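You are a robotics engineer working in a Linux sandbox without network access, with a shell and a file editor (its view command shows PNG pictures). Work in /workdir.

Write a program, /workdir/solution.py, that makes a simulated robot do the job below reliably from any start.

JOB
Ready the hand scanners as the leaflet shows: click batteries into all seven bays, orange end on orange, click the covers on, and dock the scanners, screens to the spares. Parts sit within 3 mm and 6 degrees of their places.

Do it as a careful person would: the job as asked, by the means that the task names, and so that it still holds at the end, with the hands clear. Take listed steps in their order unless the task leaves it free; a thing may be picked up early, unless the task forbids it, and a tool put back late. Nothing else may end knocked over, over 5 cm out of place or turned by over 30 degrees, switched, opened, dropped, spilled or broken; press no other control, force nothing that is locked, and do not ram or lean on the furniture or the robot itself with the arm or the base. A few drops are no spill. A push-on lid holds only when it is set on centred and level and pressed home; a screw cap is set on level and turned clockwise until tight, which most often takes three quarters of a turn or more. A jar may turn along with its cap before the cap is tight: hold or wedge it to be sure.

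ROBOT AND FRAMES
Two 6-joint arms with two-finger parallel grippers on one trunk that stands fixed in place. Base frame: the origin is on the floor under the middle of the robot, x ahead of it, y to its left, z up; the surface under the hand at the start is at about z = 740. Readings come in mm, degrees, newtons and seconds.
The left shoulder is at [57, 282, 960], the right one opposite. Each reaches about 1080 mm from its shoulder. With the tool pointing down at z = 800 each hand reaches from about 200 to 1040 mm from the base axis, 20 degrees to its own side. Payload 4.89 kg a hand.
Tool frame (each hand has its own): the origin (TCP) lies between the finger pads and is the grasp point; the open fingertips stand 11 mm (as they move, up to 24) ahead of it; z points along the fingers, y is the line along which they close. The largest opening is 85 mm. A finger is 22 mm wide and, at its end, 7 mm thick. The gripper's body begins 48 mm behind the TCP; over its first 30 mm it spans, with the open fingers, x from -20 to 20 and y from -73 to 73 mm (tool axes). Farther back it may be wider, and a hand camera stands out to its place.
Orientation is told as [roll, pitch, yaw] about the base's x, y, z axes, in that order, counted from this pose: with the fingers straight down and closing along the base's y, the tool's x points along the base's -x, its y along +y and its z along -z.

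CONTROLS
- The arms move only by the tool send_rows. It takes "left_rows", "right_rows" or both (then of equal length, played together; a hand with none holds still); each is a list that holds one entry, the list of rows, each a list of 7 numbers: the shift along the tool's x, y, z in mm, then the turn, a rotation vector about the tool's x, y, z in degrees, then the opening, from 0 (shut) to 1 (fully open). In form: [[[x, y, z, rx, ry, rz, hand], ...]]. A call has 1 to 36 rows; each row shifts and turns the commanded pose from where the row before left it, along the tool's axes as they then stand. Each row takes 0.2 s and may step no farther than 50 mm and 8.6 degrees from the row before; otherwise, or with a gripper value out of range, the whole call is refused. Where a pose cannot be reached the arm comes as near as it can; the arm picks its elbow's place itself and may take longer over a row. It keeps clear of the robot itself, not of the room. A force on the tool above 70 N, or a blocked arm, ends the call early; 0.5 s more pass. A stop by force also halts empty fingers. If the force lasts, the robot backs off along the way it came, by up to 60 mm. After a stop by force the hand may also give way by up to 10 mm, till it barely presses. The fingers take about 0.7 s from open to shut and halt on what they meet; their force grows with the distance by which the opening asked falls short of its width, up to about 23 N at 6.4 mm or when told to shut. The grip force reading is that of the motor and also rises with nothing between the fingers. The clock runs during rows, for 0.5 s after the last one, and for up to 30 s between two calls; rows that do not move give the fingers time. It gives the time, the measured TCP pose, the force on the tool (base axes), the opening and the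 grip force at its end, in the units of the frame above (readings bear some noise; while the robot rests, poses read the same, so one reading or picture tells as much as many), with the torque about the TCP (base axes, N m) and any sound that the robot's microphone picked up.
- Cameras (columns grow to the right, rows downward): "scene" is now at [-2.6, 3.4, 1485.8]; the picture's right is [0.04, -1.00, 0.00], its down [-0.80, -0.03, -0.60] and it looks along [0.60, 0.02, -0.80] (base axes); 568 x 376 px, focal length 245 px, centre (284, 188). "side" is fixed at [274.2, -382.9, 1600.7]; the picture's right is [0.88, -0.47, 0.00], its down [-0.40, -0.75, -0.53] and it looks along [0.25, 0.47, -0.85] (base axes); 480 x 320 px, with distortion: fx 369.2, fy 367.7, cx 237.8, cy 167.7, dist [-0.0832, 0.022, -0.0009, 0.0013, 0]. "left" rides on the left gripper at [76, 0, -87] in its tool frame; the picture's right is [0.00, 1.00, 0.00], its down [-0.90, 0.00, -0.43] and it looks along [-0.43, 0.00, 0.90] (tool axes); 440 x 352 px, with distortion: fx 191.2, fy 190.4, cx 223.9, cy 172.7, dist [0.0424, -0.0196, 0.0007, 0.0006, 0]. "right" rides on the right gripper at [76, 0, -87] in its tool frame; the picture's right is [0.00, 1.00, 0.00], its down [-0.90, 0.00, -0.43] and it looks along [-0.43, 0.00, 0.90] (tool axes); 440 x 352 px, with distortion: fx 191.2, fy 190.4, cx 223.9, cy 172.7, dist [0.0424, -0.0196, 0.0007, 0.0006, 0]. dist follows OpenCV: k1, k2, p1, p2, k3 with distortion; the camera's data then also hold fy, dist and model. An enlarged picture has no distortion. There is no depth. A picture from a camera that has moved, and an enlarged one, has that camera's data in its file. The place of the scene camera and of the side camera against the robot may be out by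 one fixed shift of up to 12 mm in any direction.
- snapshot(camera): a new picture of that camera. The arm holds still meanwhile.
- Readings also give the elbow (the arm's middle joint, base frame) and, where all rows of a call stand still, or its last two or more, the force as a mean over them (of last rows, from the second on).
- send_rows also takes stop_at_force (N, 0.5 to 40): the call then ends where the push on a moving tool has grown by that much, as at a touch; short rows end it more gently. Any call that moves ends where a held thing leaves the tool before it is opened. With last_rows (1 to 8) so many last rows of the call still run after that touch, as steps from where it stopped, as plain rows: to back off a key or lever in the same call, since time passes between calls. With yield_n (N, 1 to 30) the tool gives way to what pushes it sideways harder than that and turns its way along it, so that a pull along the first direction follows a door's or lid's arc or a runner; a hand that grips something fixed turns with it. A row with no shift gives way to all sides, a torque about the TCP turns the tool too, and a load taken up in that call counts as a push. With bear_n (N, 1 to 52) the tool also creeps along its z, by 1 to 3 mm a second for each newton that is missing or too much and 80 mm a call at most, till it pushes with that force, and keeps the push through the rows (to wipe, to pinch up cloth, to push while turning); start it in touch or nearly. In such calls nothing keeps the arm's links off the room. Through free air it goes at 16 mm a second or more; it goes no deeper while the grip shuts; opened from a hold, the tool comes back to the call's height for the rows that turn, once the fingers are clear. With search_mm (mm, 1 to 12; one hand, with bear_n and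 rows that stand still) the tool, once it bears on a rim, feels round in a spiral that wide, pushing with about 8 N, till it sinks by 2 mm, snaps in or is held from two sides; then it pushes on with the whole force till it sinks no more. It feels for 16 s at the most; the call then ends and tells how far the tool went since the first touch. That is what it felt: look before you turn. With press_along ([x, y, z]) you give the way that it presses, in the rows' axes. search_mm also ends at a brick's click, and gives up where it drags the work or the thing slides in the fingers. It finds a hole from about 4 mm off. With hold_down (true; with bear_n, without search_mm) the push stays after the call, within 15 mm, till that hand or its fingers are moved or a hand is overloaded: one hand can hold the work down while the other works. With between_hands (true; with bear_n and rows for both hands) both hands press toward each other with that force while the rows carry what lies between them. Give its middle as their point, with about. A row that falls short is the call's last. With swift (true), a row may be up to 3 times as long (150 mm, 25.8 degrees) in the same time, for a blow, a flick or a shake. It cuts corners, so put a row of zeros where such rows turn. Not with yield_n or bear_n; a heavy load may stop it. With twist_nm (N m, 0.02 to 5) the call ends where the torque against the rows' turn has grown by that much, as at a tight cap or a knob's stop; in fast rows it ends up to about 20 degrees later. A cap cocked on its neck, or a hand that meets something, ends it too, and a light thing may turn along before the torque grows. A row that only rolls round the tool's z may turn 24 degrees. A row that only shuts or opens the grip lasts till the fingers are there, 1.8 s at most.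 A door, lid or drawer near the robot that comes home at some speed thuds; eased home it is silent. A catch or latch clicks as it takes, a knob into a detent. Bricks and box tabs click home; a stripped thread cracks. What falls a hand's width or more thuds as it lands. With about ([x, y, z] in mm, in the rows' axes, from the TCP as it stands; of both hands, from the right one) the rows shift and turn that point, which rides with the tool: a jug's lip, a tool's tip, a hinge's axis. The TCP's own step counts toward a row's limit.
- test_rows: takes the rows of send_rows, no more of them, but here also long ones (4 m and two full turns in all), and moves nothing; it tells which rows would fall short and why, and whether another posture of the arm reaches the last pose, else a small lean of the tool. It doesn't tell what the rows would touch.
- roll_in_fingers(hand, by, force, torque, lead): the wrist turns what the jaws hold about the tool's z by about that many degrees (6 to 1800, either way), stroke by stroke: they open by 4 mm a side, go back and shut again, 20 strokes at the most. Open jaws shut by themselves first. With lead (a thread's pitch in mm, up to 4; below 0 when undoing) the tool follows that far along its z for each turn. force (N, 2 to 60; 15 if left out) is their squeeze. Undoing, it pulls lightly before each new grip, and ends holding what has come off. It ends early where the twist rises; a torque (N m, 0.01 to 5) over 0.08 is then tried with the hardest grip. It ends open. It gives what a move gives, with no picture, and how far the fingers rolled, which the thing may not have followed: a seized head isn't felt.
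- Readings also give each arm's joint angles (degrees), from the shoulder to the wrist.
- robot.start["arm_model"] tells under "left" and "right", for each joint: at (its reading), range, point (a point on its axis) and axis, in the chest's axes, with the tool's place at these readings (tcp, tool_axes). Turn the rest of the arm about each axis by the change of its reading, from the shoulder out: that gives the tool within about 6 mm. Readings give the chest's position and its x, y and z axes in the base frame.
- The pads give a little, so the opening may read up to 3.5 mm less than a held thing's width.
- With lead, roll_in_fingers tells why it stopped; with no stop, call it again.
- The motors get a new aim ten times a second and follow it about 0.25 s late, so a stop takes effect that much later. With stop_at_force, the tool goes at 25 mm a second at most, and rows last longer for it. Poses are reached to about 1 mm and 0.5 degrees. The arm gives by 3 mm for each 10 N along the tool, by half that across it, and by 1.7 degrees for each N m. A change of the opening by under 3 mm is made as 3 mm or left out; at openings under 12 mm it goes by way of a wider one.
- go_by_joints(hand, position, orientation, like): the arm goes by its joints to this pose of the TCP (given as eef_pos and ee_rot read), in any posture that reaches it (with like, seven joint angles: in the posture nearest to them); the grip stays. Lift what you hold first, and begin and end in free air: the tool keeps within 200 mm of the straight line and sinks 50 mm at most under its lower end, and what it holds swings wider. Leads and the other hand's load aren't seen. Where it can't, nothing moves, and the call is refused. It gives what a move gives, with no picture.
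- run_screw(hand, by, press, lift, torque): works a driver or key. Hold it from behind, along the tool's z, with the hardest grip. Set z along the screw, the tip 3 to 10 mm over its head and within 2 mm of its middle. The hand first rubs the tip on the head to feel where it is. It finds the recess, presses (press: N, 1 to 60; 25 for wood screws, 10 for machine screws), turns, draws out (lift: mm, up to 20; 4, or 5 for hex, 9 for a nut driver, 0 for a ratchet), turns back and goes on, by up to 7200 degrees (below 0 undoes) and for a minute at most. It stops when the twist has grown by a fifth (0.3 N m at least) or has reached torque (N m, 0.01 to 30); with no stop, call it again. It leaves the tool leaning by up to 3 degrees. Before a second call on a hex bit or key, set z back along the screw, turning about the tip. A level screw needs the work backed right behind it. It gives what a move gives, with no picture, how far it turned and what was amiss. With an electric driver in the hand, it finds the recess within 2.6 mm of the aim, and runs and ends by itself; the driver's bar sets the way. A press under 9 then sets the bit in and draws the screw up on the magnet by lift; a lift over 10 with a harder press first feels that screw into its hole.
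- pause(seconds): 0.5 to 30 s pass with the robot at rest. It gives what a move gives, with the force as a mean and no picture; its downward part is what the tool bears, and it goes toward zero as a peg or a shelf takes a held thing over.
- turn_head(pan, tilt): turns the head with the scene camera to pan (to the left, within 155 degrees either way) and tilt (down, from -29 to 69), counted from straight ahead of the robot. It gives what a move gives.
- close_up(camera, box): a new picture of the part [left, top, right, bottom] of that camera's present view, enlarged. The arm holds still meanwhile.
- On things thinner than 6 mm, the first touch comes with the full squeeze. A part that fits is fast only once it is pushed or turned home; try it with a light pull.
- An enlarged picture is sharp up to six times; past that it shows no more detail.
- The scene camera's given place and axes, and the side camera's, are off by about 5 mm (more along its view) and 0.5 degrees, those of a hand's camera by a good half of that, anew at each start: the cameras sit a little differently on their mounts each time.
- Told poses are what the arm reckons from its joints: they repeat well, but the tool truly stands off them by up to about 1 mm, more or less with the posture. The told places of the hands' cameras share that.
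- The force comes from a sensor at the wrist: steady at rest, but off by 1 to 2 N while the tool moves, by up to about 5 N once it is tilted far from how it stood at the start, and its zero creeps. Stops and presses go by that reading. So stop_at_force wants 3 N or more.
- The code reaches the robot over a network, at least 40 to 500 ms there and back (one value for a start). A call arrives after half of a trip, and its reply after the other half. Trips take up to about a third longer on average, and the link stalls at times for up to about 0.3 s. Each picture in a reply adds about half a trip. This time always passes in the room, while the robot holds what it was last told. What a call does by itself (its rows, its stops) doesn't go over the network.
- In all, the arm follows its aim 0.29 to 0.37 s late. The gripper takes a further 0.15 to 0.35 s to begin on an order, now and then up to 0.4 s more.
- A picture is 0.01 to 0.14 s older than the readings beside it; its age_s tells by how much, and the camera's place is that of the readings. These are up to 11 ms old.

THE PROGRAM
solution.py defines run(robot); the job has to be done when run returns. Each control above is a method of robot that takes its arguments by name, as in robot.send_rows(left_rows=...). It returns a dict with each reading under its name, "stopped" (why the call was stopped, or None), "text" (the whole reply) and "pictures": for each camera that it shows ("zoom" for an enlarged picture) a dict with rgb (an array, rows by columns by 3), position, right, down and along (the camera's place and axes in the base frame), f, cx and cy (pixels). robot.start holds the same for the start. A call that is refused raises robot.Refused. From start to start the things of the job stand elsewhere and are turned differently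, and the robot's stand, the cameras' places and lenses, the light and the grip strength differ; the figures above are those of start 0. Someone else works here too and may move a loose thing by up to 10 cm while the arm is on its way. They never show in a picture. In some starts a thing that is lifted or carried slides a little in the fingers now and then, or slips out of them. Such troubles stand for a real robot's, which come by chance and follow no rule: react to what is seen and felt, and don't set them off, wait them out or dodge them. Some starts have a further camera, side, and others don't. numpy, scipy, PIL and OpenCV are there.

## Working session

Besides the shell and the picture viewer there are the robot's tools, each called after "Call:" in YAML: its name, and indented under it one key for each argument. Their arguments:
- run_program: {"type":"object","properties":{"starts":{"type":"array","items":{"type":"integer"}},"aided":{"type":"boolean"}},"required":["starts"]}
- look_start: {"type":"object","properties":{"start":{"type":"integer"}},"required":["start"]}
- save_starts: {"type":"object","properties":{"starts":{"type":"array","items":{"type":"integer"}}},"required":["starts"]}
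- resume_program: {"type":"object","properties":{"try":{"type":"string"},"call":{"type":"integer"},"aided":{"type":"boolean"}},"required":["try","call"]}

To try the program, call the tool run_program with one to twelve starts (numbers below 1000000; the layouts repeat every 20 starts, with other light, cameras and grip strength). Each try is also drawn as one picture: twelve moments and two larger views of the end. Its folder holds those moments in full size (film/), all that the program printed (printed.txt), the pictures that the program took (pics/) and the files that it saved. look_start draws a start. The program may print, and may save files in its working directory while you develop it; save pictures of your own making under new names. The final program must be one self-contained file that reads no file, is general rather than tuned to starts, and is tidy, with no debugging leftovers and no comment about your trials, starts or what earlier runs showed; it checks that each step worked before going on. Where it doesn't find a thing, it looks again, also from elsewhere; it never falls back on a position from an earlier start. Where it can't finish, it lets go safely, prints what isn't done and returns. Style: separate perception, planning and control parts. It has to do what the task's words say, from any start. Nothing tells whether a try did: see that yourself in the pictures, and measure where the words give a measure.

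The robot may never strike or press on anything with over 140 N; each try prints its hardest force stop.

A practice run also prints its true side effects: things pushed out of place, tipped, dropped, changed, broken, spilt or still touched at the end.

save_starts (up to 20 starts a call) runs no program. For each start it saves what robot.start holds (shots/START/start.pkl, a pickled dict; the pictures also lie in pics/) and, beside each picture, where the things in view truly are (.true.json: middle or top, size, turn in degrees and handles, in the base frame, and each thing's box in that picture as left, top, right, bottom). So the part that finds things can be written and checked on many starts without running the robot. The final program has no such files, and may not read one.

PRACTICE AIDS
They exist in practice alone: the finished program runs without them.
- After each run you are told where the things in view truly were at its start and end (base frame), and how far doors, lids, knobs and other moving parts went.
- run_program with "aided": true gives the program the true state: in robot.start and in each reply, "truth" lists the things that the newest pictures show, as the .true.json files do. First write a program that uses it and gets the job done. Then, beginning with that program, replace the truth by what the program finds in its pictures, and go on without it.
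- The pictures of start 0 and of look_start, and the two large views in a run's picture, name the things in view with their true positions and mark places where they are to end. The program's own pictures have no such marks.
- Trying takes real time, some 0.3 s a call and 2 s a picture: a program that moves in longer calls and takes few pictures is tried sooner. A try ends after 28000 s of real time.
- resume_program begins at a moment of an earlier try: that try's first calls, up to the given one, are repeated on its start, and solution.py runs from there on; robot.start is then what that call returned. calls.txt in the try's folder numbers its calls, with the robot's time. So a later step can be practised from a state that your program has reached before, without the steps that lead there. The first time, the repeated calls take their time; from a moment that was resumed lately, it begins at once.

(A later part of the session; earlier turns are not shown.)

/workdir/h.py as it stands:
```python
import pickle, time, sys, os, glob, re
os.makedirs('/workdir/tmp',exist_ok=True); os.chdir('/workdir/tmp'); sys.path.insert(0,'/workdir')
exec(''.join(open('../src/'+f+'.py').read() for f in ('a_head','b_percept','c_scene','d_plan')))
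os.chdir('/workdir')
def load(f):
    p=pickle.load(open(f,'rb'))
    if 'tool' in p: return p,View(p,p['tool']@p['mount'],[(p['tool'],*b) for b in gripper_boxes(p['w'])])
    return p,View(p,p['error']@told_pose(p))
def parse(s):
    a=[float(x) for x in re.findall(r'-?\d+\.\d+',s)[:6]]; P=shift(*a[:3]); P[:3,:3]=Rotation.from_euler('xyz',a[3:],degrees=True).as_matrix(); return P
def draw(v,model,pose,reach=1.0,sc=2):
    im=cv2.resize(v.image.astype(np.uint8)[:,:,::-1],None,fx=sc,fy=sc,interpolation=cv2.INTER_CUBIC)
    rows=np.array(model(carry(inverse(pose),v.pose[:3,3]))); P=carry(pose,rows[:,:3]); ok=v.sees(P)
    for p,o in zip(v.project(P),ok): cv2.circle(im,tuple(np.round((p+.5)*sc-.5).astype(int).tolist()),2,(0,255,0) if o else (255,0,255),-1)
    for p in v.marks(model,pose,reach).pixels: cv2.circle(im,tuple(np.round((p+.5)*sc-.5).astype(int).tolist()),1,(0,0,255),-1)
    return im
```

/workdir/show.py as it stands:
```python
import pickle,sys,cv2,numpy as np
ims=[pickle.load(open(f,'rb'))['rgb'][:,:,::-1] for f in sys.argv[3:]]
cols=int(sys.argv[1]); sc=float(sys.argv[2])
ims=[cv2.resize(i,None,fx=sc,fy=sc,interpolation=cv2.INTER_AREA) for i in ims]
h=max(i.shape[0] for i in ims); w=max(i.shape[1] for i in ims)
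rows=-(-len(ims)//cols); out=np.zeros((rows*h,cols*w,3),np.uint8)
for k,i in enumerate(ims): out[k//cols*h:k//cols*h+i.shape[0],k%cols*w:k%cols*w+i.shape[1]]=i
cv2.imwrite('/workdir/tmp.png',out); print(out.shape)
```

Call:
run_program:
  starts: [40,41,42,43,46,49,50,51,52,53]

```text
start 40: the program ran to its end; ended at 578 s after 294 calls; force stops 0; side effects: none; picture: runs/019_start40/film.png
truly, at the start (base frame, mm): charging cradle middle [639.0, 105.0, 762.0], turned -94.0 degrees; hand scanner middle [455.0, 322.0, 751.0], turned 59.0 degrees; hand scanner middle [439.0, 205.0, 751.0], turned -94.0 degrees; hand scanner middle [447.0, 124.0, 751.0], turned -88.0 degrees; scanner battery middle [647.0, -236.0, 746.0], turned -64.0 degrees; scanner battery middle [379.0, -88.0, 746.0], turned 169.0 degrees; scanner battery middle [561.0, -159.0, 746.0], turned 38.0 degrees; scanner battery middle [688.0, -144.0, 746.0], turned 84.0 degrees; scanner battery middle [485.0, 21.0, 746.0], turned 102.0 degrees; scanner battery middle [469.0, -96.0, 746.0], turned 47.0 degrees; scanner battery middle [425.0, -210.0, 746.0], turned -178.0 degrees; battery cover middle [586.0, 400.0, 746.0], turned -87.0 degrees; battery cover middle [795.0, 296.0, 746.0], turned -41.0 degrees; battery cover middle [396.0, 8.0, 746.0], turned 144.0 degrees; track thumb nut middle [659.0, 460.0, 756.0], turned -90.0 degrees; red end stop middle [585.0, 480.0, 771.0], turned 0.0 degrees
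truly, at the end (base frame, mm): charging cradle middle [639.0, 105.0, 762.0], turned -94.0 degrees; hand scanner middle [452.0, 315.0, 751.0], turned 59.0 degrees; hand scanner middle [439.0, 206.0, 751.0], turned -94.0 degrees; hand scanner middle [447.0, 125.0, 751.0], turned -89.0 degrees; scanner battery middle [599.0, 76.0, 763.0], turned -95.0 degrees; scanner battery middle [604.0, 140.0, 763.0], turned -95.0 degrees; scanner battery middle [435.0, 206.0, 765.0], turned -94.0 degrees; scanner battery middle [609.0, 204.0, 763.0], turned -94.0 degrees; scanner battery middle [455.0, 313.0, 765.0], turned 59.0 degrees; scanner battery middle [443.0, 125.0, 765.0], turned -88.0 degrees; scanner battery middle [594.0, 12.0, 763.0], turned -94.0 degrees; battery cover middle [455.0, 313.0, 769.0], turned 58.0 degrees; battery cover middle [795.0, 296.0, 746.0], turned -41.0 degrees; battery cover middle [396.0, 8.0, 746.0], turned 144.0 degrees; short divider middle [509.0, -605.0, 775.0], turned -90.0 degrees; bearing block middle [405.0, 570.0, 751.0], turned -93.0 degrees
Trouble: the cover slipped out of the left hand.
Trouble: something is in the way of the fingers at the cover.
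Trouble: something is in the way of the fingers at the cover.
Trouble: something is in the way of the fingers at the cover.
Trouble: something is in the way of the fingers at the cover.
Trouble: something is in the way of the fingers at the cover.
Trouble: something is in the way of the fingers at the cover.
Trouble: something is in the way of the fingers at the cover.
Not done: 0 batteries to click in, 3 covers to click on, 3 scanners to dock.

start 41: the program ran to its end; ended at 628 s after 280 calls; force stops 0; side effects: none; picture: runs/019_start41/film.png
truly, at the start (base frame, mm): charging cradle middle [712.0, -33.0, 762.0], turned -79.0 degrees; hand scanner middle [620.0, 305.0, 751.0], turned -3.0 degrees; hand scanner middle [482.0, 211.0, 751.0], turned -87.0 degrees; hand scanner middle [507.0, 118.0, 751.0], turned -94.0 degrees; scanner battery middle [435.0, 10.0, 746.0], turned 81.0 degrees; scanner battery middle [563.0, -131.0, 746.0], turned -96.0 degrees; scanner battery middle [558.0, -232.0, 746.0], turned -137.0 degrees; scanner battery middle [764.0, -236.0, 746.0], turned -88.0 degrees; scanner battery middle [480.0, -59.0, 746.0], turned 124.0 degrees; scanner battery middle [473.0, -134.0, 746.0], turned -89.0 degrees; scanner battery middle [466.0, -215.0, 746.0], turned -62.0 degrees; battery cover middle [758.0, 263.0, 746.0], turned -79.0 degrees; battery cover middle [645.0, 168.0, 746.0], turned -154.0 degrees; battery cover middle [519.0, 33.0, 746.0], turned -94.0 degrees; red end stop middle [635.0, 480.0, 771.0], turned 0.0 degrees; track thumb nut middle [709.0, 460.0, 756.0], turned -90.0 degrees
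truly, at the end (base frame, mm): charging cradle middle [711.0, -33.0, 762.0], turned -80.0 degrees; hand scanner middle [758.0, -25.0, 831.0], turned 100.0 degrees; hand scanner middle [742.0, 64.0, 831.0], turned 100.0 degrees; hand scanner middle [774.0, -114.0, 831.0], turned 101.0 degrees; scanner battery middle [755.0, 67.0, 827.0], turned 100.0 degrees; scanner battery middle [788.0, -111.0, 827.0], turned 101.0 degrees; scanner battery middle [680.0, -72.0, 763.0], turned -79.0 degrees; scanner battery middle [692.0, -135.0, 763.0], turned -80.0 degrees; scanner battery middle [772.0, -22.0, 827.0], turned 100.0 degrees; scanner battery middle [657.0, 54.0, 763.0], turned -80.0 degrees; scanner battery middle [669.0, -9.0, 763.0], turned -79.0 degrees; battery cover middle [775.0, -22.0, 827.0], turned -80.0 degrees; battery cover middle [759.0, 67.0, 827.0], turned 100.0 degrees; battery cover middle [791.0, -111.0, 827.0], turned 101.0 degrees; bearing block middle [455.0, 570.0, 751.0], turned -93.0 degrees; short divider middle [559.0, -605.0, 775.0], turned -90.0 degrees
Trouble: the battery slipped out of the left hand.

start 42: the program ran to its end; ended at 641 s after 304 calls; force stops 0; side effects: none; picture: runs/019_start42/film.png
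truly, at the start (base frame, mm): charging cradle middle [695.0, -1.0, 762.0], turned -84.0 degrees; hand scanner middle [511.0, 307.0, 751.0], turned -87.0 degrees; hand scanner middle [505.0, 199.0, 751.0], turned -85.0 degrees; hand scanner middle [498.0, 120.0, 751.0], turned -89.0 degrees; scanner battery middle [799.0, -219.0, 746.0], turned 35.0 degrees; scanner battery middle [540.0, 22.0, 746.0], turned -32.0 degrees; scanner battery middle [622.0, -258.0, 746.0], turned -9.0 degrees; scanner battery middle [549.0, -229.0, 746.0], turned 156.0 degrees; scanner battery middle [437.0, -70.0, 746.0], turned -71.0 degrees; scanner battery middle [450.0, -139.0, 746.0], turned -86.0 degrees; scanner battery middle [527.0, -146.0, 746.0], turned -92.0 degrees; battery cover middle [648.0, 272.0, 746.0], turned 107.0 degrees; battery cover middle [558.0, 402.0, 746.0], turned -76.0 degrees; battery cover middle [445.0, 29.0, 746.0], turned -115.0 degrees; red end stop middle [635.0, 480.0, 771.0], turned 0.0 degrees; bearing block middle [567.0, 460.0, 751.0], turned -90.0 degrees
truly, at the end (base frame, mm): charging cradle middle [695.0, -1.0, 762.0], turned -83.0 degrees; hand scanner middle [512.0, 303.0, 751.0], turned -87.0 degrees; hand scanner middle [505.0, 200.0, 751.0], turned -85.0 degrees; hand scanner middle [498.0, 120.0, 751.0], turned -89.0 degrees; scanner battery middle [508.0, 302.0, 765.0], turned -87.0 degrees; scanner battery middle [501.0, 199.0, 765.0], turned -85.0 degrees; scanner battery middle [669.0, -101.0, 763.0], turned -83.0 degrees; scanner battery middle [662.0, -37.0, 763.0], turned -84.0 degrees; scanner battery middle [494.0, 120.0, 765.0], turned -89.0 degrees; scanner battery middle [647.0, 90.0, 763.0], turned -83.0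 degrees; scanner battery middle [654.0, 26.0, 763.0], turned -83.0 degrees; battery cover middle [501.0, 199.0, 768.0], turned 95.0 degrees; battery cover middle [508.0, 303.0, 769.0], turned -85.0 degrees; battery cover middle [445.0, 29.0, 746.0], turned -115.0 degrees; bearing block middle [455.0, 570.0, 751.0], turned -93.0 degrees; short divider middle [559.0, -605.0, 775.0], turned -90.0 degrees
Trouble: the cover slipped out of the left hand.
Trouble: something is in the way of the fingers at the cover.
Trouble: something is in the way of the fingers at the cover.
Trouble: something is in the way of the fingers at the cover.
Trouble: something is in the way of the fingers at the cover.
Trouble: something is in the way of the fingers at the cover.
Trouble: something is in the way of the fingers at the cover.
Trouble: something is in the way of the fingers at the cover.
Not done: 0 batteries to click in, 2 covers to click on, 3 scanners to dock.

start 43: the program ran to its end; ended at 677 s after 336 calls; force stops 0; side effects: none; picture: runs/019_start43/film.png
truly, at the start (base frame, mm): charging cradle middle [714.0, 49.0, 762.0], turned -83.0 degrees; hand scanner middle [547.0, 368.0, 751.0], turned -70.0 degrees; hand scanner middle [470.0, 241.0, 751.0], turned 78.0 degrees; hand scanner middle [528.0, 144.0, 751.0], turned -93.0 degrees; scanner battery middle [523.0, -85.0, 746.0], turned -98.0 degrees; scanner battery middle [574.0, -166.0, 746.0], turned -112.0 degrees; scanner battery middle [666.0, -252.0, 746.0], turned 171.0 degrees; scanner battery middle [737.0, -170.0, 746.0], turned 38.0 degrees; scanner battery middle [463.0, -196.0, 746.0], turned -29.0 degrees; scanner battery middle [438.0, -2.0, 746.0], turned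 -2.0 degrees; scanner battery middle [652.0, -154.0, 746.0], turned -160.0 degrees; battery cover middle [714.0, 331.0, 746.0], turned 73.0 degrees; battery cover middle [603.0, 263.0, 746.0], turned 129.0 degrees; battery cover middle [536.0, 39.0, 746.0], turned 50.0 degrees; red end stop middle [635.0, 480.0, 771.0], turned 0.0 degrees; track thumb nut middle [709.0, 460.0, 756.0], turned -90.0 degrees
truly, at the end (base frame, mm): charging cradle middle [714.0, 49.0, 762.0], turned -83.0 degrees; hand scanner middle [772.0, -34.0, 831.0], turned 97.0 degrees; hand scanner middle [749.0, 145.0, 831.0], turned 97.0 degrees; hand scanner middle [761.0, 54.0, 831.0], turned 97.0 degrees; scanner battery middle [665.0, 140.0, 763.0], turned -83.0 degrees; scanner battery middle [673.0, 76.0, 763.0], turned -83.0 degrees; scanner battery middle [688.0, -51.0, 763.0], turned -83.0 degrees; scanner battery middle [680.0, 13.0, 763.0], turned -83.0 degrees; scanner battery middle [785.0, -33.0, 827.0], turned 97.0 degrees; scanner battery middle [763.0, 146.0, 827.0], turned 97.0 degrees; scanner battery middle [774.0, 56.0, 827.0], turned 97.0 degrees; battery cover middle [789.0, -32.0, 827.0], turned -83.0 degrees; battery cover middle [778.0, 56.0, 827.0], turned -83.0 degrees; battery cover middle [766.0, 147.0, 827.0], turned -83.0 degrees; bearing block middle [455.0, 570.0, 751.0], turned -93.0 degrees; short divider middle [559.0, -605.0, 775.0], turned -90.0 degrees
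Trouble: the battery slipped out of the left hand.
Trouble: the cover slipped out of the left hand.
Trouble: the left hand missed the cover.

start 46: the program ran to its end; ended at 660 s after 289 calls; force stops 0; side effects: none; picture: runs/019_start46/film.png
truly, at the start (base frame, mm): charging cradle middle [678.0, 42.0, 762.0], turned -87.0 degrees; hand scanner middle [439.0, 345.0, 751.0], turned -28.0 degrees; hand scanner middle [478.0, 183.0, 751.0], turned -89.0 degrees; hand scanner middle [488.0, 40.0, 751.0], turned 75.0 degrees; scanner battery middle [519.0, -90.0, 746.0], turned 159.0 degrees; scanner battery middle [796.0, -204.0, 746.0], turned -169.0 degrees; scanner battery middle [519.0, -263.0, 746.0], turned -84.0 degrees; scanner battery middle [689.0, -189.0, 746.0], turned -6.0 degrees; scanner battery middle [537.0, -182.0, 746.0], turned -108.0 degrees; scanner battery middle [432.0, -227.0, 746.0], turned 58.0 degrees; scanner battery middle [598.0, -265.0, 746.0], turned 20.0 degrees; battery cover middle [630.0, 256.0, 746.0], turned -108.0 degrees; battery cover middle [795.0, 369.0, 746.0], turned 125.0 degrees; battery cover middle [640.0, 377.0, 746.0], turned 6.0 degrees; bearing block middle [567.0, 460.0, 751.0], turned -90.0 degrees; bearing block middle [511.0, 460.0, 751.0], turned -92.0 degrees
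truly, at the end (base frame, mm): charging cradle middle [678.0, 42.0, 762.0], turned -87.0 degrees; hand scanner middle [722.0, 134.0, 831.0], turned 93.0 degrees; hand scanner middle [726.0, 45.0, 831.0], turned 93.0 degrees; hand scanner middle [730.0, -46.0, 831.0], turned 93.0 degrees; scanner battery middle [636.0, 136.0, 763.0], turned -87.0 degrees; scanner battery middle [735.0, 135.0, 827.0], turned 93.0 degrees; scanner battery middle [643.0, 8.0, 763.0], turned -87.0 degrees; scanner battery middle [646.0, -56.0, 763.0], turned -87.0 degrees; scanner battery middle [639.0, 72.0, 763.0], turned -87.0 degrees; scanner battery middle [744.0, -45.0, 827.0], turned 93.0 degrees; scanner battery middle [739.0, 45.0, 827.0], turned 93.0 degrees; battery cover middle [743.0, 46.0, 827.0], turned -87.0 degrees; battery cover middle [747.0, -45.0, 827.0], turned 93.0 degrees; battery cover middle [739.0, 135.0, 827.0], turned -87.0 degrees; bearing block middle [455.0, 570.0, 751.0], turned -93.0 degrees; short divider middle [559.0, -605.0, 775.0], turned -90.0 degrees
Trouble: the battery slipped out of the right hand.

start 49: the program ran to its end; ended at 526 s after 248 calls; force stops 0; side effects: none; picture: runs/019_start49/film.png
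truly, at the start (base frame, mm): charging cradle middle [687.0, -57.0, 762.0], turned -89.0 degrees; hand scanner middle [503.0, 251.0, 751.0], turned 57.0 degrees; hand scanner middle [485.0, 110.0, 751.0], turned -98.0 degrees; hand scanner middle [489.0, 20.0, 751.0], turned -96.0 degrees; scanner battery middle [549.0, -108.0, 746.0], turned -77.0 degrees; scanner battery middle [558.0, -185.0, 746.0], turned -85.0 degrees; scanner battery middle [741.0, -287.0, 746.0], turned 37.0 degrees; scanner battery middle [638.0, -278.0, 746.0], turned 129.0 degrees; scanner battery middle [457.0, -168.0, 746.0], turned -85.0 degrees; scanner battery middle [461.0, -253.0, 746.0], turned -84.0 degrees; scanner battery middle [551.0, -312.0, 746.0], turned -116.0 degrees; battery cover middle [629.0, 146.0, 746.0], turned -167.0 degrees; battery cover middle [705.0, 259.0, 746.0], turned 33.0 degrees; battery cover middle [454.0, -86.0, 746.0], turned 31.0 degrees; red end stop middle [635.0, 380.0, 771.0], turned 0.0 degrees; bearing block middle [567.0, 360.0, 751.0], turned -90.0 degrees
truly, at the end (base frame, mm): charging cradle middle [687.0, -57.0, 762.0], turned -89.0 degrees; hand scanner middle [733.0, 33.0, 831.0], turned 91.0 degrees; hand scanner middle [734.0, -56.0, 831.0], turned 91.0 degrees; hand scanner middle [735.0, -146.0, 831.0], turned 91.0 degrees; scanner battery middle [648.0, 38.0, 763.0], turned -89.0 degrees; scanner battery middle [650.0, -90.0, 763.0], turned -89.0 degrees; scanner battery middle [746.0, 33.0, 827.0], turned 91.0 degrees; scanner battery middle [651.0, -154.0, 763.0], turned -89.0 degrees; scanner battery middle [749.0, -146.0, 827.0], turned 91.0 degrees; scanner battery middle [649.0, -26.0, 763.0], turned -89.0 degrees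; scanner battery middle [747.0, -56.0, 827.0], turned 91.0 degrees; battery cover middle [751.0, -56.0, 827.0], turned 91.0 degrees; battery cover middle [750.0, 33.0, 827.0], turned 91.0 degrees; battery cover middle [752.0, -146.0, 827.0], turned -89.0 degrees; guide rail middle [447.0, 670.0, 751.0], turned -90.0 degrees; guide rail middle [513.0, 670.0, 751.0], turned -90.0 degrees

start 50: the program ran to its end; ended at 584 s after 275 calls; force stops 0; side effects: none; picture: runs/019_start50/film.png
truly, at the start (base frame, mm): charging cradle middle [639.0, -33.0, 762.0], turned -90.0 degrees; hand scanner middle [465.0, 298.0, 751.0], turned -106.0 degrees; hand scanner middle [522.0, 181.0, 751.0], turned -89.0 degrees; hand scanner middle [438.0, 88.0, 751.0], turned -91.0 degrees; scanner battery middle [477.0, -98.0, 746.0], turned -61.0 degrees; scanner battery middle [541.0, -256.0, 746.0], turned 40.0 degrees; scanner battery middle [705.0, -303.0, 746.0], turned -6.0 degrees; scanner battery middle [625.0, -233.0, 746.0], turned -106.0 degrees; scanner battery middle [394.0, 3.0, 746.0], turned -110.0 degrees; scanner battery middle [394.0, -99.0, 746.0], turned 48.0 degrees; scanner battery middle [421.0, -229.0, 746.0], turned 21.0 degrees; battery cover middle [677.0, 183.0, 746.0], turned 77.0 degrees; battery cover middle [646.0, 281.0, 746.0], turned 139.0 degrees; battery cover middle [505.0, -2.0, 746.0], turned 43.0 degrees; scanner leaflet middle [896.0, 42.0, 873.0], turned -84.0 degrees; track thumb nut middle [659.0, 410.0, 756.0], turned -90.0 degrees
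truly, at the end (base frame, mm): charging cradle middle [639.0, -33.0, 762.0], turned -90.0 degrees; hand scanner middle [686.0, 57.0, 831.0], turned 90.0 degrees; hand scanner middle [686.0, -33.0, 831.0], turned 90.0 degrees; hand scanner middle [685.0, -123.0, 831.0], turned 90.0 degrees; scanner battery middle [601.0, -1.0, 763.0], turned -90.0 degrees; scanner battery middle [601.0, 63.0, 763.0], turned -90.0 degrees; scanner battery middle [601.0, -65.0, 763.0], turned -90.0 degrees; scanner battery middle [700.0, 57.0, 827.0], turned 90.0 degrees; scanner battery middle [699.0, -123.0, 827.0], turned 90.0 degrees; scanner battery middle [601.0, -129.0, 763.0], turned -90.0 degrees; battery cover middle [703.0, 57.0, 827.0], turned 90.0 degrees; battery cover middle [703.0, -33.0, 827.0], turned -90.0 degrees; battery cover middle [702.0, -123.0, 827.0], turned -90.0 degrees; short divider middle [509.0, -655.0, 775.0], turned -90.0 degrees; guide rail middle [397.0, 720.0, 751.0], turned -90.0 degrees; short divider middle [553.0, -655.0, 775.0], turned -90.0 degrees

start 51: the program ran to its end; ended at 563 s after 274 calls; force stops 0; side effects: none; picture: runs/019_start51/film.png
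truly, at the start (base frame, mm): charging cradle middle [676.0, -27.0, 762.0], turned -89.0 degrees; hand scanner middle [505.0, 279.0, 751.0], turned -70.0 degrees; hand scanner middle [458.0, 163.0, 751.0], turned -91.0 degrees; hand scanner middle [502.0, -5.0, 751.0], turned -89.0 degrees; scanner battery middle [524.0, -178.0, 746.0], turned 26.0 degrees; scanner battery middle [652.0, -325.0, 746.0], turned -72.0 degrees; scanner battery middle [529.0, -276.0, 746.0], turned -29.0 degrees; scanner battery middle [474.0, -90.0, 746.0], turned -38.0 degrees; scanner battery middle [742.0, -262.0, 746.0], turned -133.0 degrees; scanner battery middle [633.0, -221.0, 746.0], turned 110.0 degrees; scanner battery middle [438.0, -296.0, 746.0], turned -107.0 degrees; battery cover middle [839.0, 207.0, 746.0], turned -47.0 degrees; battery cover middle [774.0, 297.0, 746.0], turned -104.0 degrees; battery cover middle [469.0, 80.0, 746.0], turned -99.0 degrees; red end stop middle [635.0, 380.0, 771.0], turned 0.0 degrees; bearing block middle [567.0, 360.0, 751.0], turned -90.0 degrees
truly, at the end (base frame, mm): charging cradle middle [676.0, -27.0, 762.0], turned -89.0 degrees; hand scanner middle [723.0, -26.0, 831.0], turned 91.0 degrees; hand scanner middle [723.0, 63.0, 831.0], turned 90.0 degrees; hand scanner middle [724.0, -117.0, 831.0], turned 91.0 degrees; scanner battery middle [736.0, 63.0, 827.0], turned 90.0 degrees; scanner battery middle [639.0, -124.0, 763.0], turned -89.0 degrees; scanner battery middle [638.0, 4.0, 763.0], turned -89.0 degrees; scanner battery middle [737.0, -117.0, 827.0], turned 91.0 degrees; scanner battery middle [639.0, -60.0, 763.0], turned -89.0 degrees; scanner battery middle [736.0, -26.0, 827.0], turned 91.0 degrees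; scanner battery middle [637.0, 68.0, 763.0], turned -90.0 degrees; battery cover middle [741.0, -117.0, 827.0], turned 91.0 degrees; battery cover middle [740.0, -26.0, 827.0], turned 91.0 degrees; battery cover middle [740.0, 64.0, 827.0], turned 90.0 degrees; guide rail middle [447.0, 670.0, 751.0], turned -90.0 degrees; guide rail middle [513.0, 670.0, 751.0], turned -90.0 degrees
Trouble: the right hand missed the battery.

start 52: the program ran to its end; ended at 653 s after 277 calls; force stops 0; side effects: none; picture: runs/019_start52/film.png
truly, at the start (base frame, mm): charging cradle middle [678.0, 50.0, 762.0], turned -90.0 degrees; hand scanner middle [549.0, 369.0, 751.0], turned 108.0 degrees; hand scanner middle [479.0, 217.0, 751.0], turned -81.0 degrees; hand scanner middle [484.0, 79.0, 751.0], turned -81.0 degrees; scanner battery middle [610.0, -144.0, 746.0], turned -17.0 degrees; scanner battery middle [693.0, -141.0, 746.0], turned -135.0 degrees; scanner battery middle [563.0, -260.0, 746.0], turned 66.0 degrees; scanner battery middle [692.0, -229.0, 746.0], turned 135.0 degrees; scanner battery middle [440.0, -124.0, 746.0], turned -158.0 degrees; scanner battery middle [531.0, -190.0, 746.0], turned -102.0 degrees; scanner battery middle [446.0, -42.0, 746.0], turned 124.0 degrees; battery cover middle [672.0, 262.0, 746.0], turned -89.0 degrees; battery cover middle [801.0, 308.0, 746.0], turned 174.0 degrees; battery cover middle [551.0, -14.0, 746.0], turned 179.0 degrees; red end stop middle [635.0, 480.0, 771.0], turned 0.0 degrees; bearing block middle [567.0, 460.0, 751.0], turned -90.0 degrees
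truly, at the end (base frame, mm): charging cradle middle [677.0, 50.0, 762.0], turned -90.0 degrees; hand scanner middle [725.0, 50.0, 831.0], turned 90.0 degrees; hand scanner middle [725.0, 140.0, 831.0], turned 90.0 degrees; hand scanner middle [725.0, -41.0, 831.0], turned 90.0 degrees; scanner battery middle [640.0, 18.0, 763.0], turned -90.0 degrees; scanner battery middle [640.0, -46.0, 763.0], turned -90.0 degrees; scanner battery middle [739.0, 50.0, 827.0], turned 90.0 degrees; scanner battery middle [738.0, 140.0, 827.0], turned 90.0 degrees; scanner battery middle [640.0, 146.0, 763.0], turned -90.0 degrees; scanner battery middle [640.0, 82.0, 763.0], turned -90.0 degrees; scanner battery middle [739.0, -41.0, 827.0], turned 90.0 degrees; battery cover middle [742.0, 141.0, 827.0], turned 90.0 degrees; battery cover middle [742.0, 50.0, 827.0], turned 90.0 degrees; battery cover middle [742.0, -41.0, 827.0], turned -90.0 degrees; bearing block middle [455.0, 570.0, 751.0], turned -93.0 degrees; short divider middle [559.0, -605.0, 775.0], turned -90.0 degrees

start 53: the program ran to its end; ended at 516 s after 246 calls; force stops 0; side effects: none; picture: runs/019_start53/film.png
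truly, at the start (base frame, mm): charging cradle middle [707.0, 60.0, 762.0], turned -98.0 degrees; hand scanner middle [539.0, 336.0, 751.0], turned 2.0 degrees; hand scanner middle [490.0, 206.0, 751.0], turned 87.0 degrees; hand scanner middle [495.0, 127.0, 751.0], turned -91.0 degrees; scanner battery middle [557.0, -56.0, 746.0], turned 92.0 degrees; scanner battery middle [593.0, -161.0, 746.0], turned -112.0 degrees; scanner battery middle [489.0, -176.0, 746.0], turned 44.0 degrees; scanner battery middle [669.0, -157.0, 746.0], turned -158.0 degrees; scanner battery middle [427.0, -41.0, 746.0], turned 67.0 degrees; scanner battery middle [633.0, -237.0, 746.0], turned 42.0 degrees; scanner battery middle [758.0, -187.0, 746.0], turned 14.0 degrees; battery cover middle [451.0, 326.0, 746.0], turned -68.0 degrees; battery cover middle [719.0, 333.0, 746.0], turned 132.0 degrees; battery cover middle [503.0, 39.0, 746.0], turned -127.0 degrees; red end stop middle [635.0, 480.0, 771.0], turned 0.0 degrees; track thumb nut middle [709.0, 460.0, 756.0], turned -90.0 degrees
truly, at the end (base frame, mm): charging cradle middle [707.0, 60.0, 762.0], turned -98.0 degrees; hand scanner middle [741.0, -36.0, 831.0], turned 82.0 degrees; hand scanner middle [767.0, 141.0, 831.0], turned 81.0 degrees; hand scanner middle [753.0, 54.0, 831.0], turned 82.0 degrees; scanner battery middle [780.0, 139.0, 827.0], turned 81.0 degrees; scanner battery middle [684.0, 160.0, 763.0], turned -98.0 degrees; scanner battery middle [755.0, -38.0, 827.0], turned 82.0 degrees; scanner battery middle [665.0, 33.0, 763.0], turned -98.0 degrees; scanner battery middle [767.0, 52.0, 827.0], turned 82.0 degrees; scanner battery middle [656.0, -30.0, 763.0], turned -98.0 degrees; scanner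 battery middle [674.0, 97.0, 763.0], turned -98.0 degrees; battery cover middle [784.0, 139.0, 827.0], turned -99.0 degrees; battery cover middle [758.0, -38.0, 827.0], turned 82.0 degrees; battery cover middle [770.0, 51.0, 827.0], turned -98.0 degrees; bearing block middle [455.0, 570.0, 751.0], turned -93.0 degrees; short divider middle [559.0, -605.0, 775.0], turned -90.0 degrees
```

```bash
cd /workdir && for s in 40 42; do echo == $s; grep -B14 -A48 'cover slipped' runs/019_start$s/log.txt | grep -v -E ' like |bred' | cut -c1-230 | head -44; done; echo == 43;  grep -B8 -A48 'cover slipped' runs/019_start43/log.txt | grep -v -E ' like |bred' | cut -c1-200 | head -36
```

```text
== 40
PICK cover [586.3 400.0 740.0 | 0.0 0.0 -87.1] 112 [('left', '[0.0 0.0 22.0 | 180.0 0.0 180.0]')]
142 t280 l 15  [587.5, 381.5, 825.7] [0.2, 0.2, -87.3] F [1.3, 0.6, -0.4] w 69.9 0.1 
   sight cover [585.8 400.1 740.4 | -0.0 -0.0 -86.7] sup 1.00 n 54 was [586.3 400.0 740.0 | 0.0 0.0 -87.1]
144 t282 l 3  [585.6, 400.7, 806.2] [-0.3, -0.3, -86.8] F [1.2, 0.0, 0.0] w 69.9 0.0 
145 t284 l 10 {'stop_at_force': 5} [586.2, 399.6, 762.5] [0.1, 0.2, -86.3] F [0.9, 0.5, -0.2] w 69.9 0.0 
146 t286 l 1  [586.1, 399.6, 762.7] [0.0, 0.2, -86.3] F [0.6, 0.5, -0.1] w 64.4 28.9 
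147 t288 l 4  [585.9, 399.5, 782.3] [0.0, 0.2, -86.3] F [0.9, 0.4, -0.8] w 64.4 29.8 
PLACE [458.4 319.8 761.7 | -0.0 -0.0 58.4]
148 t293 l 21  [490.7, 373.1, 809.4] [-0.1, 0.1, 58.1] F [1.4, 0.3, -0.4] w 64.4 29.5 
   held [0.3 0.1 22.9 | -180.0 0.2 180.0] sup 0.98 n 41 moved [0.4, 0.1, 0.9, -0.0, -0.2, -0.0]
   host 1 [458.9 320.1 758.5 | 0.0 -0.0 58.6] sup 0.99 n 96 was [458.4 319.8 758.5 | 0.0 0.0 58.4]
150 t295 l 7  [458.7, 320.3, 798.0] [-0.1, 0.1, 58.7] F [0.8, 0.3, -0.8] w 46.2 1.7 ['stopped in row 7 (left hand): the held thing left the tool; the commanded pose is now the measured one']
TROUBLE the cover slipped out of the left hand
151 t297 l 1  [458.7, 320.3, 798.0] [-0.1, 0.1, 58.7] F [0.8, 0.2, -0.5] w 54.4 0.0 
152 t299 l 5  [458.6, 320.2, 843.2] [-0.1, 0.1, 58.7] F [1.1, 0.1, -0.2] w 54.4 0.1 
153 t302 l 12  [399.4, 640.3, 1019.7] [-0.2, -0.3, -0.1] F [1.4, 0.1, -0.6] w 54.4 0.0 
SEARCH cover [468. 324. 752.]
161 t309 l 9  [523.1, 444.6, 944.0] [0.3, 0.3, 0.0] F [1.3, 0.6, 0.0] w 85.1 0.0 
163 t311 l 7  [398.1, 324.5, 944.9] [-0.1, 0.1, 0.0] F [1.2, 0.4, -0.5] w 85.1 0.0 
165 t313 l 7  [523.6, 204.8, 945.5] [0.1, -0.2, 0.0] F [0.4, 1.2, -0.7] w 85.1 0.1 
   recognised cover [459.0 315.4 751.2 | 3.7 2.5 -121.5] [458.5 315.3 757.2] 0.76 False
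PICK cover [459.0 315.4 751.2 | 3.7 2.5 -121.5] 353 [('right', '[0.0 0.0 26.0 | 180.0 0.0 -90.0]')]
167 t321 l 15  [398.9, 639.9, 1018.7] [-0.3, 0.0, 0.0] F [0.2, 0.1, -0.5] w 85.1 0.0 
168 t327 r 28  [466.4, 305.0, 841.6] [2.5, -3.9, -31.7] F [-0.6, -0.7, -0.1] w 50.0 0.1 
169 t329 r 3  [453.6, 316.1, 821.6] [2.3, -3.5, -31.7] F [-0.1, -0.3, -0.1] w 50.0 0.2 
170 t330 r 3  [453.6, 314.8, 820.8] [3.0, -3.6, -31.7] F [0.3, 0.3, -0.3] w 50.0 0.1 
171 t332 r 10 {'stop_at_force': 5} [456.6, 315.1, 792.9] [2.6, -3.8, -31.7] F [-0.8, 0.1, 0.4] w 50.0 0.3 
TROUBLE something is in the way of the fingers at the cover
172 t334 r 1  [455.4, 315.3, 793.0] [2.5, -3.9, -31.7] F [-0.7, -0.1, 0.3] w 58.1 0.1 
173 t335 r 5  [452.4, 314.9, 837.3] [2.5, -3.9, -31.7] F [-0.9, -0.1, -0.7] w 58.1 0.1 
174 t342 r 28  [402.2, -640.3, 1019.3] [-0.1, 0.1, 0.1] F [-0.4, -0.1, 0.1] w 58.1 0.1 
SEARCH cover [467. 323. 752.]
182 t349 l 9  [521.6, 442.2, 944.8] [0.0, -0.1, 0.1] F [1.0, 0.6, -0.3] w 85.1 0.0 
184 t351 l 7  [397.5, 323.2, 945.6] [0.0, -0.1, 0.1] F [0.9, 0.6, -0.6] w 85.1 0.1 
186 t353 l 7  [521.5, 201.9, 944.2] [-0.1, 0.2, -0.4] F [0.9, 0.3, -1.0] w 85.1 0.1 
   recognised cover [457.7 313.7 751.5 | 2.5 3.5 -121.4] [457.3 313.6 757.5] 0.78 False
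PICK cover [457.7 313.7 751.5 | 2.5 3.5 -121.4] 356 [('right', '[0.0 0.0 26.0 | -180.0 0.0 90.0]')]
188 t361 l 15  [398.0, 639.6, 1020.9] [0.1, 0.0, 0.0] F [1.2, 0.5, -0.4] w 85.1 0.1 
189 t368 r 28  [433.8, 320.9, 843.3] [-3.4, 2.2, 148.5] F [0.0, 0.4, -0.4] w 50.0 0.0 
190 t369 r 3  [453.4, 311.5, 821.7] [-3.7, 2.6, 148.5] F [-0.2, -0.3, -0.2] w 50.0 0.1 
191 t371 r 10 {'stop_at_force': 5} [455.7, 313.7, 791.8] [-3.8, 2.6, 148.5] F [-0.3, 0.0, -0.4] w 50.0 0.1 
TROUBLE something is in the way of the fingers at the cover
192 t373 r 1  [455.2, 312.9, 791.7] [-3.8, 2.6, 148.5] F [0.0, 0.8, -0.6] w 58.1 0.1 
193 t374 r 5  [451.5, 311.6, 836.9] [-3.7, 2.6, 148.5] F [-0.2, -0.4, -0.3] w 58.1 0.0 
== 42
PICK cover [558.6 401.9 740.0 | 0.0 0.0 -76.9] 50 [('left', '[0.0 0.0 26.0 | 180.0 0.0 -90.0]')]
152 t320 l 10  [576.4, 405.5, 830.2] [-0.1, 0.1, 13.0] F [-0.1, 0.3, -0.2] w 49.5 0.0 
   sight cover [557.2 401.3 740.1 | -0.0 -0.0 -75.8] sup 1.00 n 54 was [558.6 401.9 740.0 | 0.0 0.0 -76.9]
154 t322 l 3  [557.2, 401.4, 809.9] [-0.1, 0.1, 14.5] F [-0.5, -0.2, -0.6] w 49.5 0.0 
155 t325 l 10 {'stop_at_force': 5} [557.1, 401.7, 765.7] [0.4, 0.1, 14.0] F [0.2, 0.1, 0.5] w 49.5 0.0 
156 t327 l 1  [557.0, 401.7, 765.8] [0.4, 0.1, 14.0] F [-0.1, 0.2, 0.4] w 44.6 25.8 
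157 t329 l 4  [556.8, 401.4, 785.7] [0.4, 0.1, 14.0] F [-0.2, 0.3, -0.8] w 44.6 25.6 
PLACE [506.6 306.8 762.0 | 0.0 0.0 -87.4]
158 t331 l 7  [568.2, 310.0, 814.1] [0.0, -0.1, 2.6] F [0.0, 0.3, -0.4] w 44.6 26.0 
   held [-0.4 0.0 26.2 | 179.3 0.3 -90.3] sup 0.97 n 34 moved [-0.7, 0.1, 0.2, 0.3, 0.7, -0.3]
   host 1 [506.6 306.4 758.5 | 0.0 -0.0 -86.6] sup 1.00 n 62 was [506.6 306.8 758.5 | 0.0 0.0 -87.4]
160 t333 l 7  [506.2, 306.0, 801.1] [0.0, -1.1, 3.1] F [-0.1, -0.3, 0.2] w 28.1 1.9 ['stopped in row 7 (left hand): the held thing left the tool; the commanded pose is now the measured one']
TROUBLE the cover slipped out of the left hand
161 t335 l 1  [506.1, 306.1, 801.1] [0.0, -1.1, 3.1] F [-0.3, 0.0, 0.4] w 36.0 0.1 
162 t337 l 5  [505.2, 306.0, 846.1] [0.0, -1.1, 3.1] F [0.1, -0.6, -0.6] w 36.0 0.0 
163 t340 l 13  [399.9, 639.6, 1019.5] [-0.1, 0.2, 0.1] F [0.0, -0.4, -0.4] w 36.0 0.0 
SEARCH cover [519. 313. 752.]
171 t349 l 10  [573.3, 431.9, 945.5] [0.3, -0.2, -0.3] F [-0.5, 1.1, 0.1] w 85.1 0.0 
173 t352 l 7  [450.0, 312.6, 945.9] [-0.1, 0.2, 0.2] F [0.3, 0.1, -1.1] w 85.1 0.0 
175 t354 l 7  [574.0, 192.4, 945.3] [0.0, -0.2, -0.2] F [-0.1, 0.1, -0.4] w 85.1 0.0 
   recognised cover [509.4 304.0 750.0 | -2.8 -6.6 92.8] [509.1 303.3 756. ] 0.79 False
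PICK cover [509.4 304.0 750.0 | -2.8 -6.6 92.8] 346 [('right', '[0.0 0.0 26.0 | -180.0 0.0 90.0]')]
177 t362 l 15  [398.8, 639.9, 1020.1] [-0.1, -0.1, 0.2] F [0.0, -0.9, -0.5] w 85.1 0.2 
178 t369 r 28  [522.3, 294.7, 841.4] [6.5, -2.9, 2.4] F [0.1, 0.3, 0.7] w 50.2 0.1 
179 t370 r 3  [507.1, 295.1, 819.6] [6.9, -2.5, 2.7] F [0.0, 0.5, 0.2] w 50.2 0.2 
180 t373 r 10 {'stop_at_force': 5} [508.1, 300.0, 791.9] [7.0, -3.0, 2.7] F [-0.6, 0.9, 1.5] w 50.5 0.1 
TROUBLE something is in the way of the fingers at the cover
181 t374 r 1  [508.1, 299.0, 791.1] [6.9, -2.9, 2.7] F [-0.1, -0.1, 0.8] w 58.4 0.0 
182 t376 r 5  [505.9, 294.1, 835.7] [6.9, -2.9, 2.7] F [0.1, 1.0, -0.4] w 58.4 0.0 
183 t383 r 28  [395.1, -638.8, 1025.9] [-0.3, 0.2, 0.0] F [-0.2, 0.5, -0.1] w 58.4 0.0 
SEARCH cover [519. 312. 752.]
191 t391 l 10  [574.5, 432.6, 944.5] [0.0, 0.0, 0.2] F [0.5, 0.8, -0.6] w 85.1 0.1 
193 t394 l 7  [448.6, 313.0, 945.3] [0.1, -0.1, -0.2] F [0.3, 0.0, -0.6] w 85.1 0.1 
195 t397 l 7  [575.0, 191.8, 944.4] [0.0, 0.1, -0.2] F [-1.1, -0.1, -1.0] w 85.1 0.0 
   recognised cover [509.2 305.6 749.7 | -8.7 -15.9 96.4] [508.5 303.9 755.4] 0.78 False
PICK cover [509.2 305.6 749.7 | -8.7 -15.9 96.4] 350 [('right', '[0.0 0.0 26.0 | 180.0 0.0 -90.0]')]
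197 t405 l 15  [396.7, 639.9, 1019.7] [-0.1, 0.1, 0.3] F [-0.4, -1.0, -1.1] w 85.1 0.1 
198 t411 r 28  [484.9, 278.5, 832.1] [-16.0, 8.5, -176.5] F [0.2, 0.7, 1.1] w 50.5 0.0 
199 t413 r 3  [500.4, 285.0, 816.0] [-16.0, 8.5, -175.6] F [0.3, 0.7, 0.4] w 50.5 0.1 
200 t415 r 10 {'stop_at_force': 5} [504.9, 295.8, 788.4] [-16.3, 8.5, -175.9] F [0.4, 0.7, 1.2] w 50.5 0.2 
TROUBLE something is in the way of the fingers at the cover
201 t417 r 1  [503.8, 294.5, 787.2] [-16.2, 8.5, -175.9] F [0.6, 0.8, 0.4] w 58.4 0.2 
202 t419 r 5  [498.9, 282.0, 830.5] [-16.2, 8.5, -175.9] F [0.3, -0.1, 0.0] w 58.4 0.0 
203 t425 r 28  [399.2, -639.9, 1020.7] [0.1, 0.1, -0.2] F [-0.6, 0.7, -0.2] w 58.4 0.1 
== 43
PICK cover [603.7 262.7 740.0 | -0.0 0.0 -50.5] 38 [('left', '[0.0 0.0 26.0 | 180.0 0.0 -90.0]')]
165 t326 l 13  [617.2, 274.2, 829.8] [-0.1, 0.2, 39.5] F [-0.5, -0.5, 0.7] w 50.4 0.1 
   sight cover [603.2 262.9 739.9 | -0.0 0.0 -50.3] sup 1.00 n 54 was [603.7 262.7 740.0 | -0.0 0.0 -50.5]
167 t328 l 3  [603.6, 262.6, 809.8] [0.2, -0.2, 39.5] F [-0.3, 0.0, 0.4] w 50.4 0.1 
168 t331 l 10 {'stop_at_force': 5} [603.4, 263.3, 765.8] [-0.1, 0.2, 40.0] F [-0.2, -0.2, 0.5] w 50.4 0.0 
169 t333 l 1  [603.4, 263.2, 765.9] [-0.2, 0.2, 40.0] F [-0.6, -0.3, 0.4] w 44.5 24.6 
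170 t334 l 4  [603.1, 263.3, 785.8] [-0.2, 0.2, 40.0] F [-0.2, -0.2, -0.1] w 33.6 0.0 ['stopped in row 4 (left hand): the held thing left the tool; the commanded pose is now the measured one']
TROUBLE the cover slipped out of the left hand
171 t335 l 1  [603.1, 263.2, 785.8] [-0.2, 0.2, 40.0] F [-0.2, 0.0, 0.1] w 41.9 0.1 
172 t337 l 5  [602.7, 263.1, 830.7] [-0.2, 0.2, 40.0] F [-0.1, -0.5, 0.2] w 41.9 0.1 
173 t341 l 16  [400.7, 640.8, 1020.6] [0.0, -0.1, 0.0] F [-0.2, -0.3, 0.2] w 41.9 0.0 
SEARCH cover [596. 259. 752.]
181 t349 l 12  [650.7, 378.2, 943.9] [0.1, 0.1, 0.1] F [-0.1, 0.1, 0.0] w 85.1 0.2 
183 t351 l 7  [525.2, 259.1, 945.2] [0.1, 0.1, 0.1] F [0.1, -0.2, 0.5] w 85.1 0.0 
185 t354 l 7  [650.1, 138.0, 945.6] [-0.1, -0.2, -0.4] F [-0.3, -0.3, 0.3] w 85.1 0.1 
   recognised cover [602.7 263.0 738.9 | -0.1 -0.1 -50.2] [602.7 263.1 744.9] 0.96 False
PICK cover [602.7 263.0 740.0 | 0.0 0.0 -50.2] 38 [('left', '[0.0 0.0 26.0 | 180.0 0.0 -90.0]')]
187 t360 l 8  [616.4, 274.4, 829.8] [-0.1, 0.2, 39.8] F [-0.2, -0.7, 0.7] w 50.4 0.0 
188 t361 l 3  [602.6, 263.0, 809.8] [0.2, -0.2, 39.8] F [0.0, -0.1, 0.9] w 50.4 0.1 
189 t364 l 10 {'stop_at_force': 5} [602.3, 262.8, 765.8] [-0.1, 0.2, 39.8] F [-0.5, -0.4, 0.8] w 50.4 0.1 
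190 t366 l 1  [602.3, 262.8, 765.8] [-0.1, 0.2, 39.8] F [-0.3, -0.3, 0.8] w 44.5 25.1 
191 t368 l 4  [602.1, 262.8, 785.9] [-0.1, 0.2, 39.8] F [-0.2, -0.2, -0.1] w 44.5 24.4 
PLACE [525.4 145.2 762.0 | -0.0 -0.0 -92.9]
192 t370 l 9  [587.7, 141.9, 814.1] [-0.1, 0.0, -2.9] F [-0.2, 0.1, 0.2] w 44.5 25.1 
   held [-0.2 -0.1 26.1 | 179.6 -0.0 -90.3] sup 0.81 n 34 moved [-0.4, -0.1, 0.1, -0.0, 0.4, -0.3]
   host 1 [524.7 144.7 758.5 | 0.0 0.0 -92.6] sup 1.00 n 60 was [525.4 145.2 758.5 | 0.0 0.0 -92.9]
194 t373 l 7  [524.3, 144.9, 800.9] [0.4, -0.2, -2.8] F [0.0, -0.1, 0.6] w 44.5 24.4 
   lined [-0.31, -0.1, 12.83, -0.22, 0.43, 0.09]
195 t374 l 7 {'stop_at_force': 5} [524.5, 144.6, 789.1] [0.1, -0.5, -2.8] F [0.0, -0.2, 1.2] w 44.5 24.9 
   touch [0.11, 0.25, 1.04, 0.08, 0.13, 0.08]
196 t378 l 12 {'bear_n': 21} [524.2, 144.8, 787.6] [0.0, -0.5, -2.8] F [-4.9, 2.3, 21.1] w 44.5 24.6 ['heard: snap']
   pressed [-0.03, -0.06, -0.46, 0.08, 0.03, 0.08]
197 t380 l 1  [524.3, 144.8, 787.7] [0.0, -0.5, -2.8] F [-0.3, -0.4, 0.9] w 52.8 0.0 
198 t382 l 5  [523.9, 144.9, 825.5] [0.0, -0.5, -2.8] F [-0.5, -0.2, 0.0] w 52.8 0.1 
PICK cover [713.8 330.0 740.0 | 0.0 0.0 73.2] 40 [('left', '[0.0 0.0 26.0 | -180.0 0.0 90.0]')]
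199 t385 l 12  [731.3, 325.2, 830.0] [-0.1, -0.1, -16.5] F [-0.4, -0.1, 0.4] w 49.6 0.0 
```

```bash
cd /workdir && cat s1.py t2.py; python3 show.py 3 0.9 runs/019_start40/16[246]_left.pkl runs/019_start42/17[246]_left.pkl; ls runs/*/*search.pkl | wc -l
```

```text
exec(open('h.py').read())
KINDS={k.name:k for k in (CRADLE,DOCK,SCANNER,BATTERY,COVER)}
def case(f):
    d=os.path.dirname(f); n=int(os.path.basename(f)[:3]); s=pickle.load(open(f,'rb'))
    fs=[g for g in sorted(glob.glob(d+'/*_left.pkl')+glob.glob(d+'/*_right.pkl')) if int(os.path.basename(g)[:3])<=n][-3:]
    return KINDS[s['kind']],[load(g)[1] for g in fs],[Part(KINDS[k],p) for k,p in s['things']],s
def overlay(kind,v,pose,sc=1.5):
    im=cv2.resize(v.image.astype(np.uint8)[:,:,::-1],None,fx=sc,fy=sc,interpolation=cv2.INTER_CUBIC).copy()
    C=lattice(*kind.box); P=(v.project(carry(pose,C))+.5)*sc-.5
    for i in range(8):
        for j in range(i):
            if (C[i]!=C[j]).sum()==1:
                top=C[i][2]>0 and C[j][2]>0; front=C[i][1]>0 and C[j][1]>0
                cv2.line(im,tuple(np.round(P[i]).astype(int).tolist()),tuple(np.round(P[j]).astype(int).tolist()),(0,0,255) if top and front else (0,255,0) if top else (255,255,0),1)
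    return im
exec(open('s1.py').read())
for f in sys.argv[1:]:
    kind,views,things,s=case(f); t=time.time(); BRED.clear()
    share,pose=likeliest(kind,views,things)
    print(f[5:],kind.name,fmt(pose),[(round(a),round(float(b),2)) for a,b,c in BRED],'%.0fs'%(time.time()-t),[round(float(v.hollowness(pose)),2) for v in views] if kind is COVER else '',flush=True)
(632, 1188, 3)
211
```

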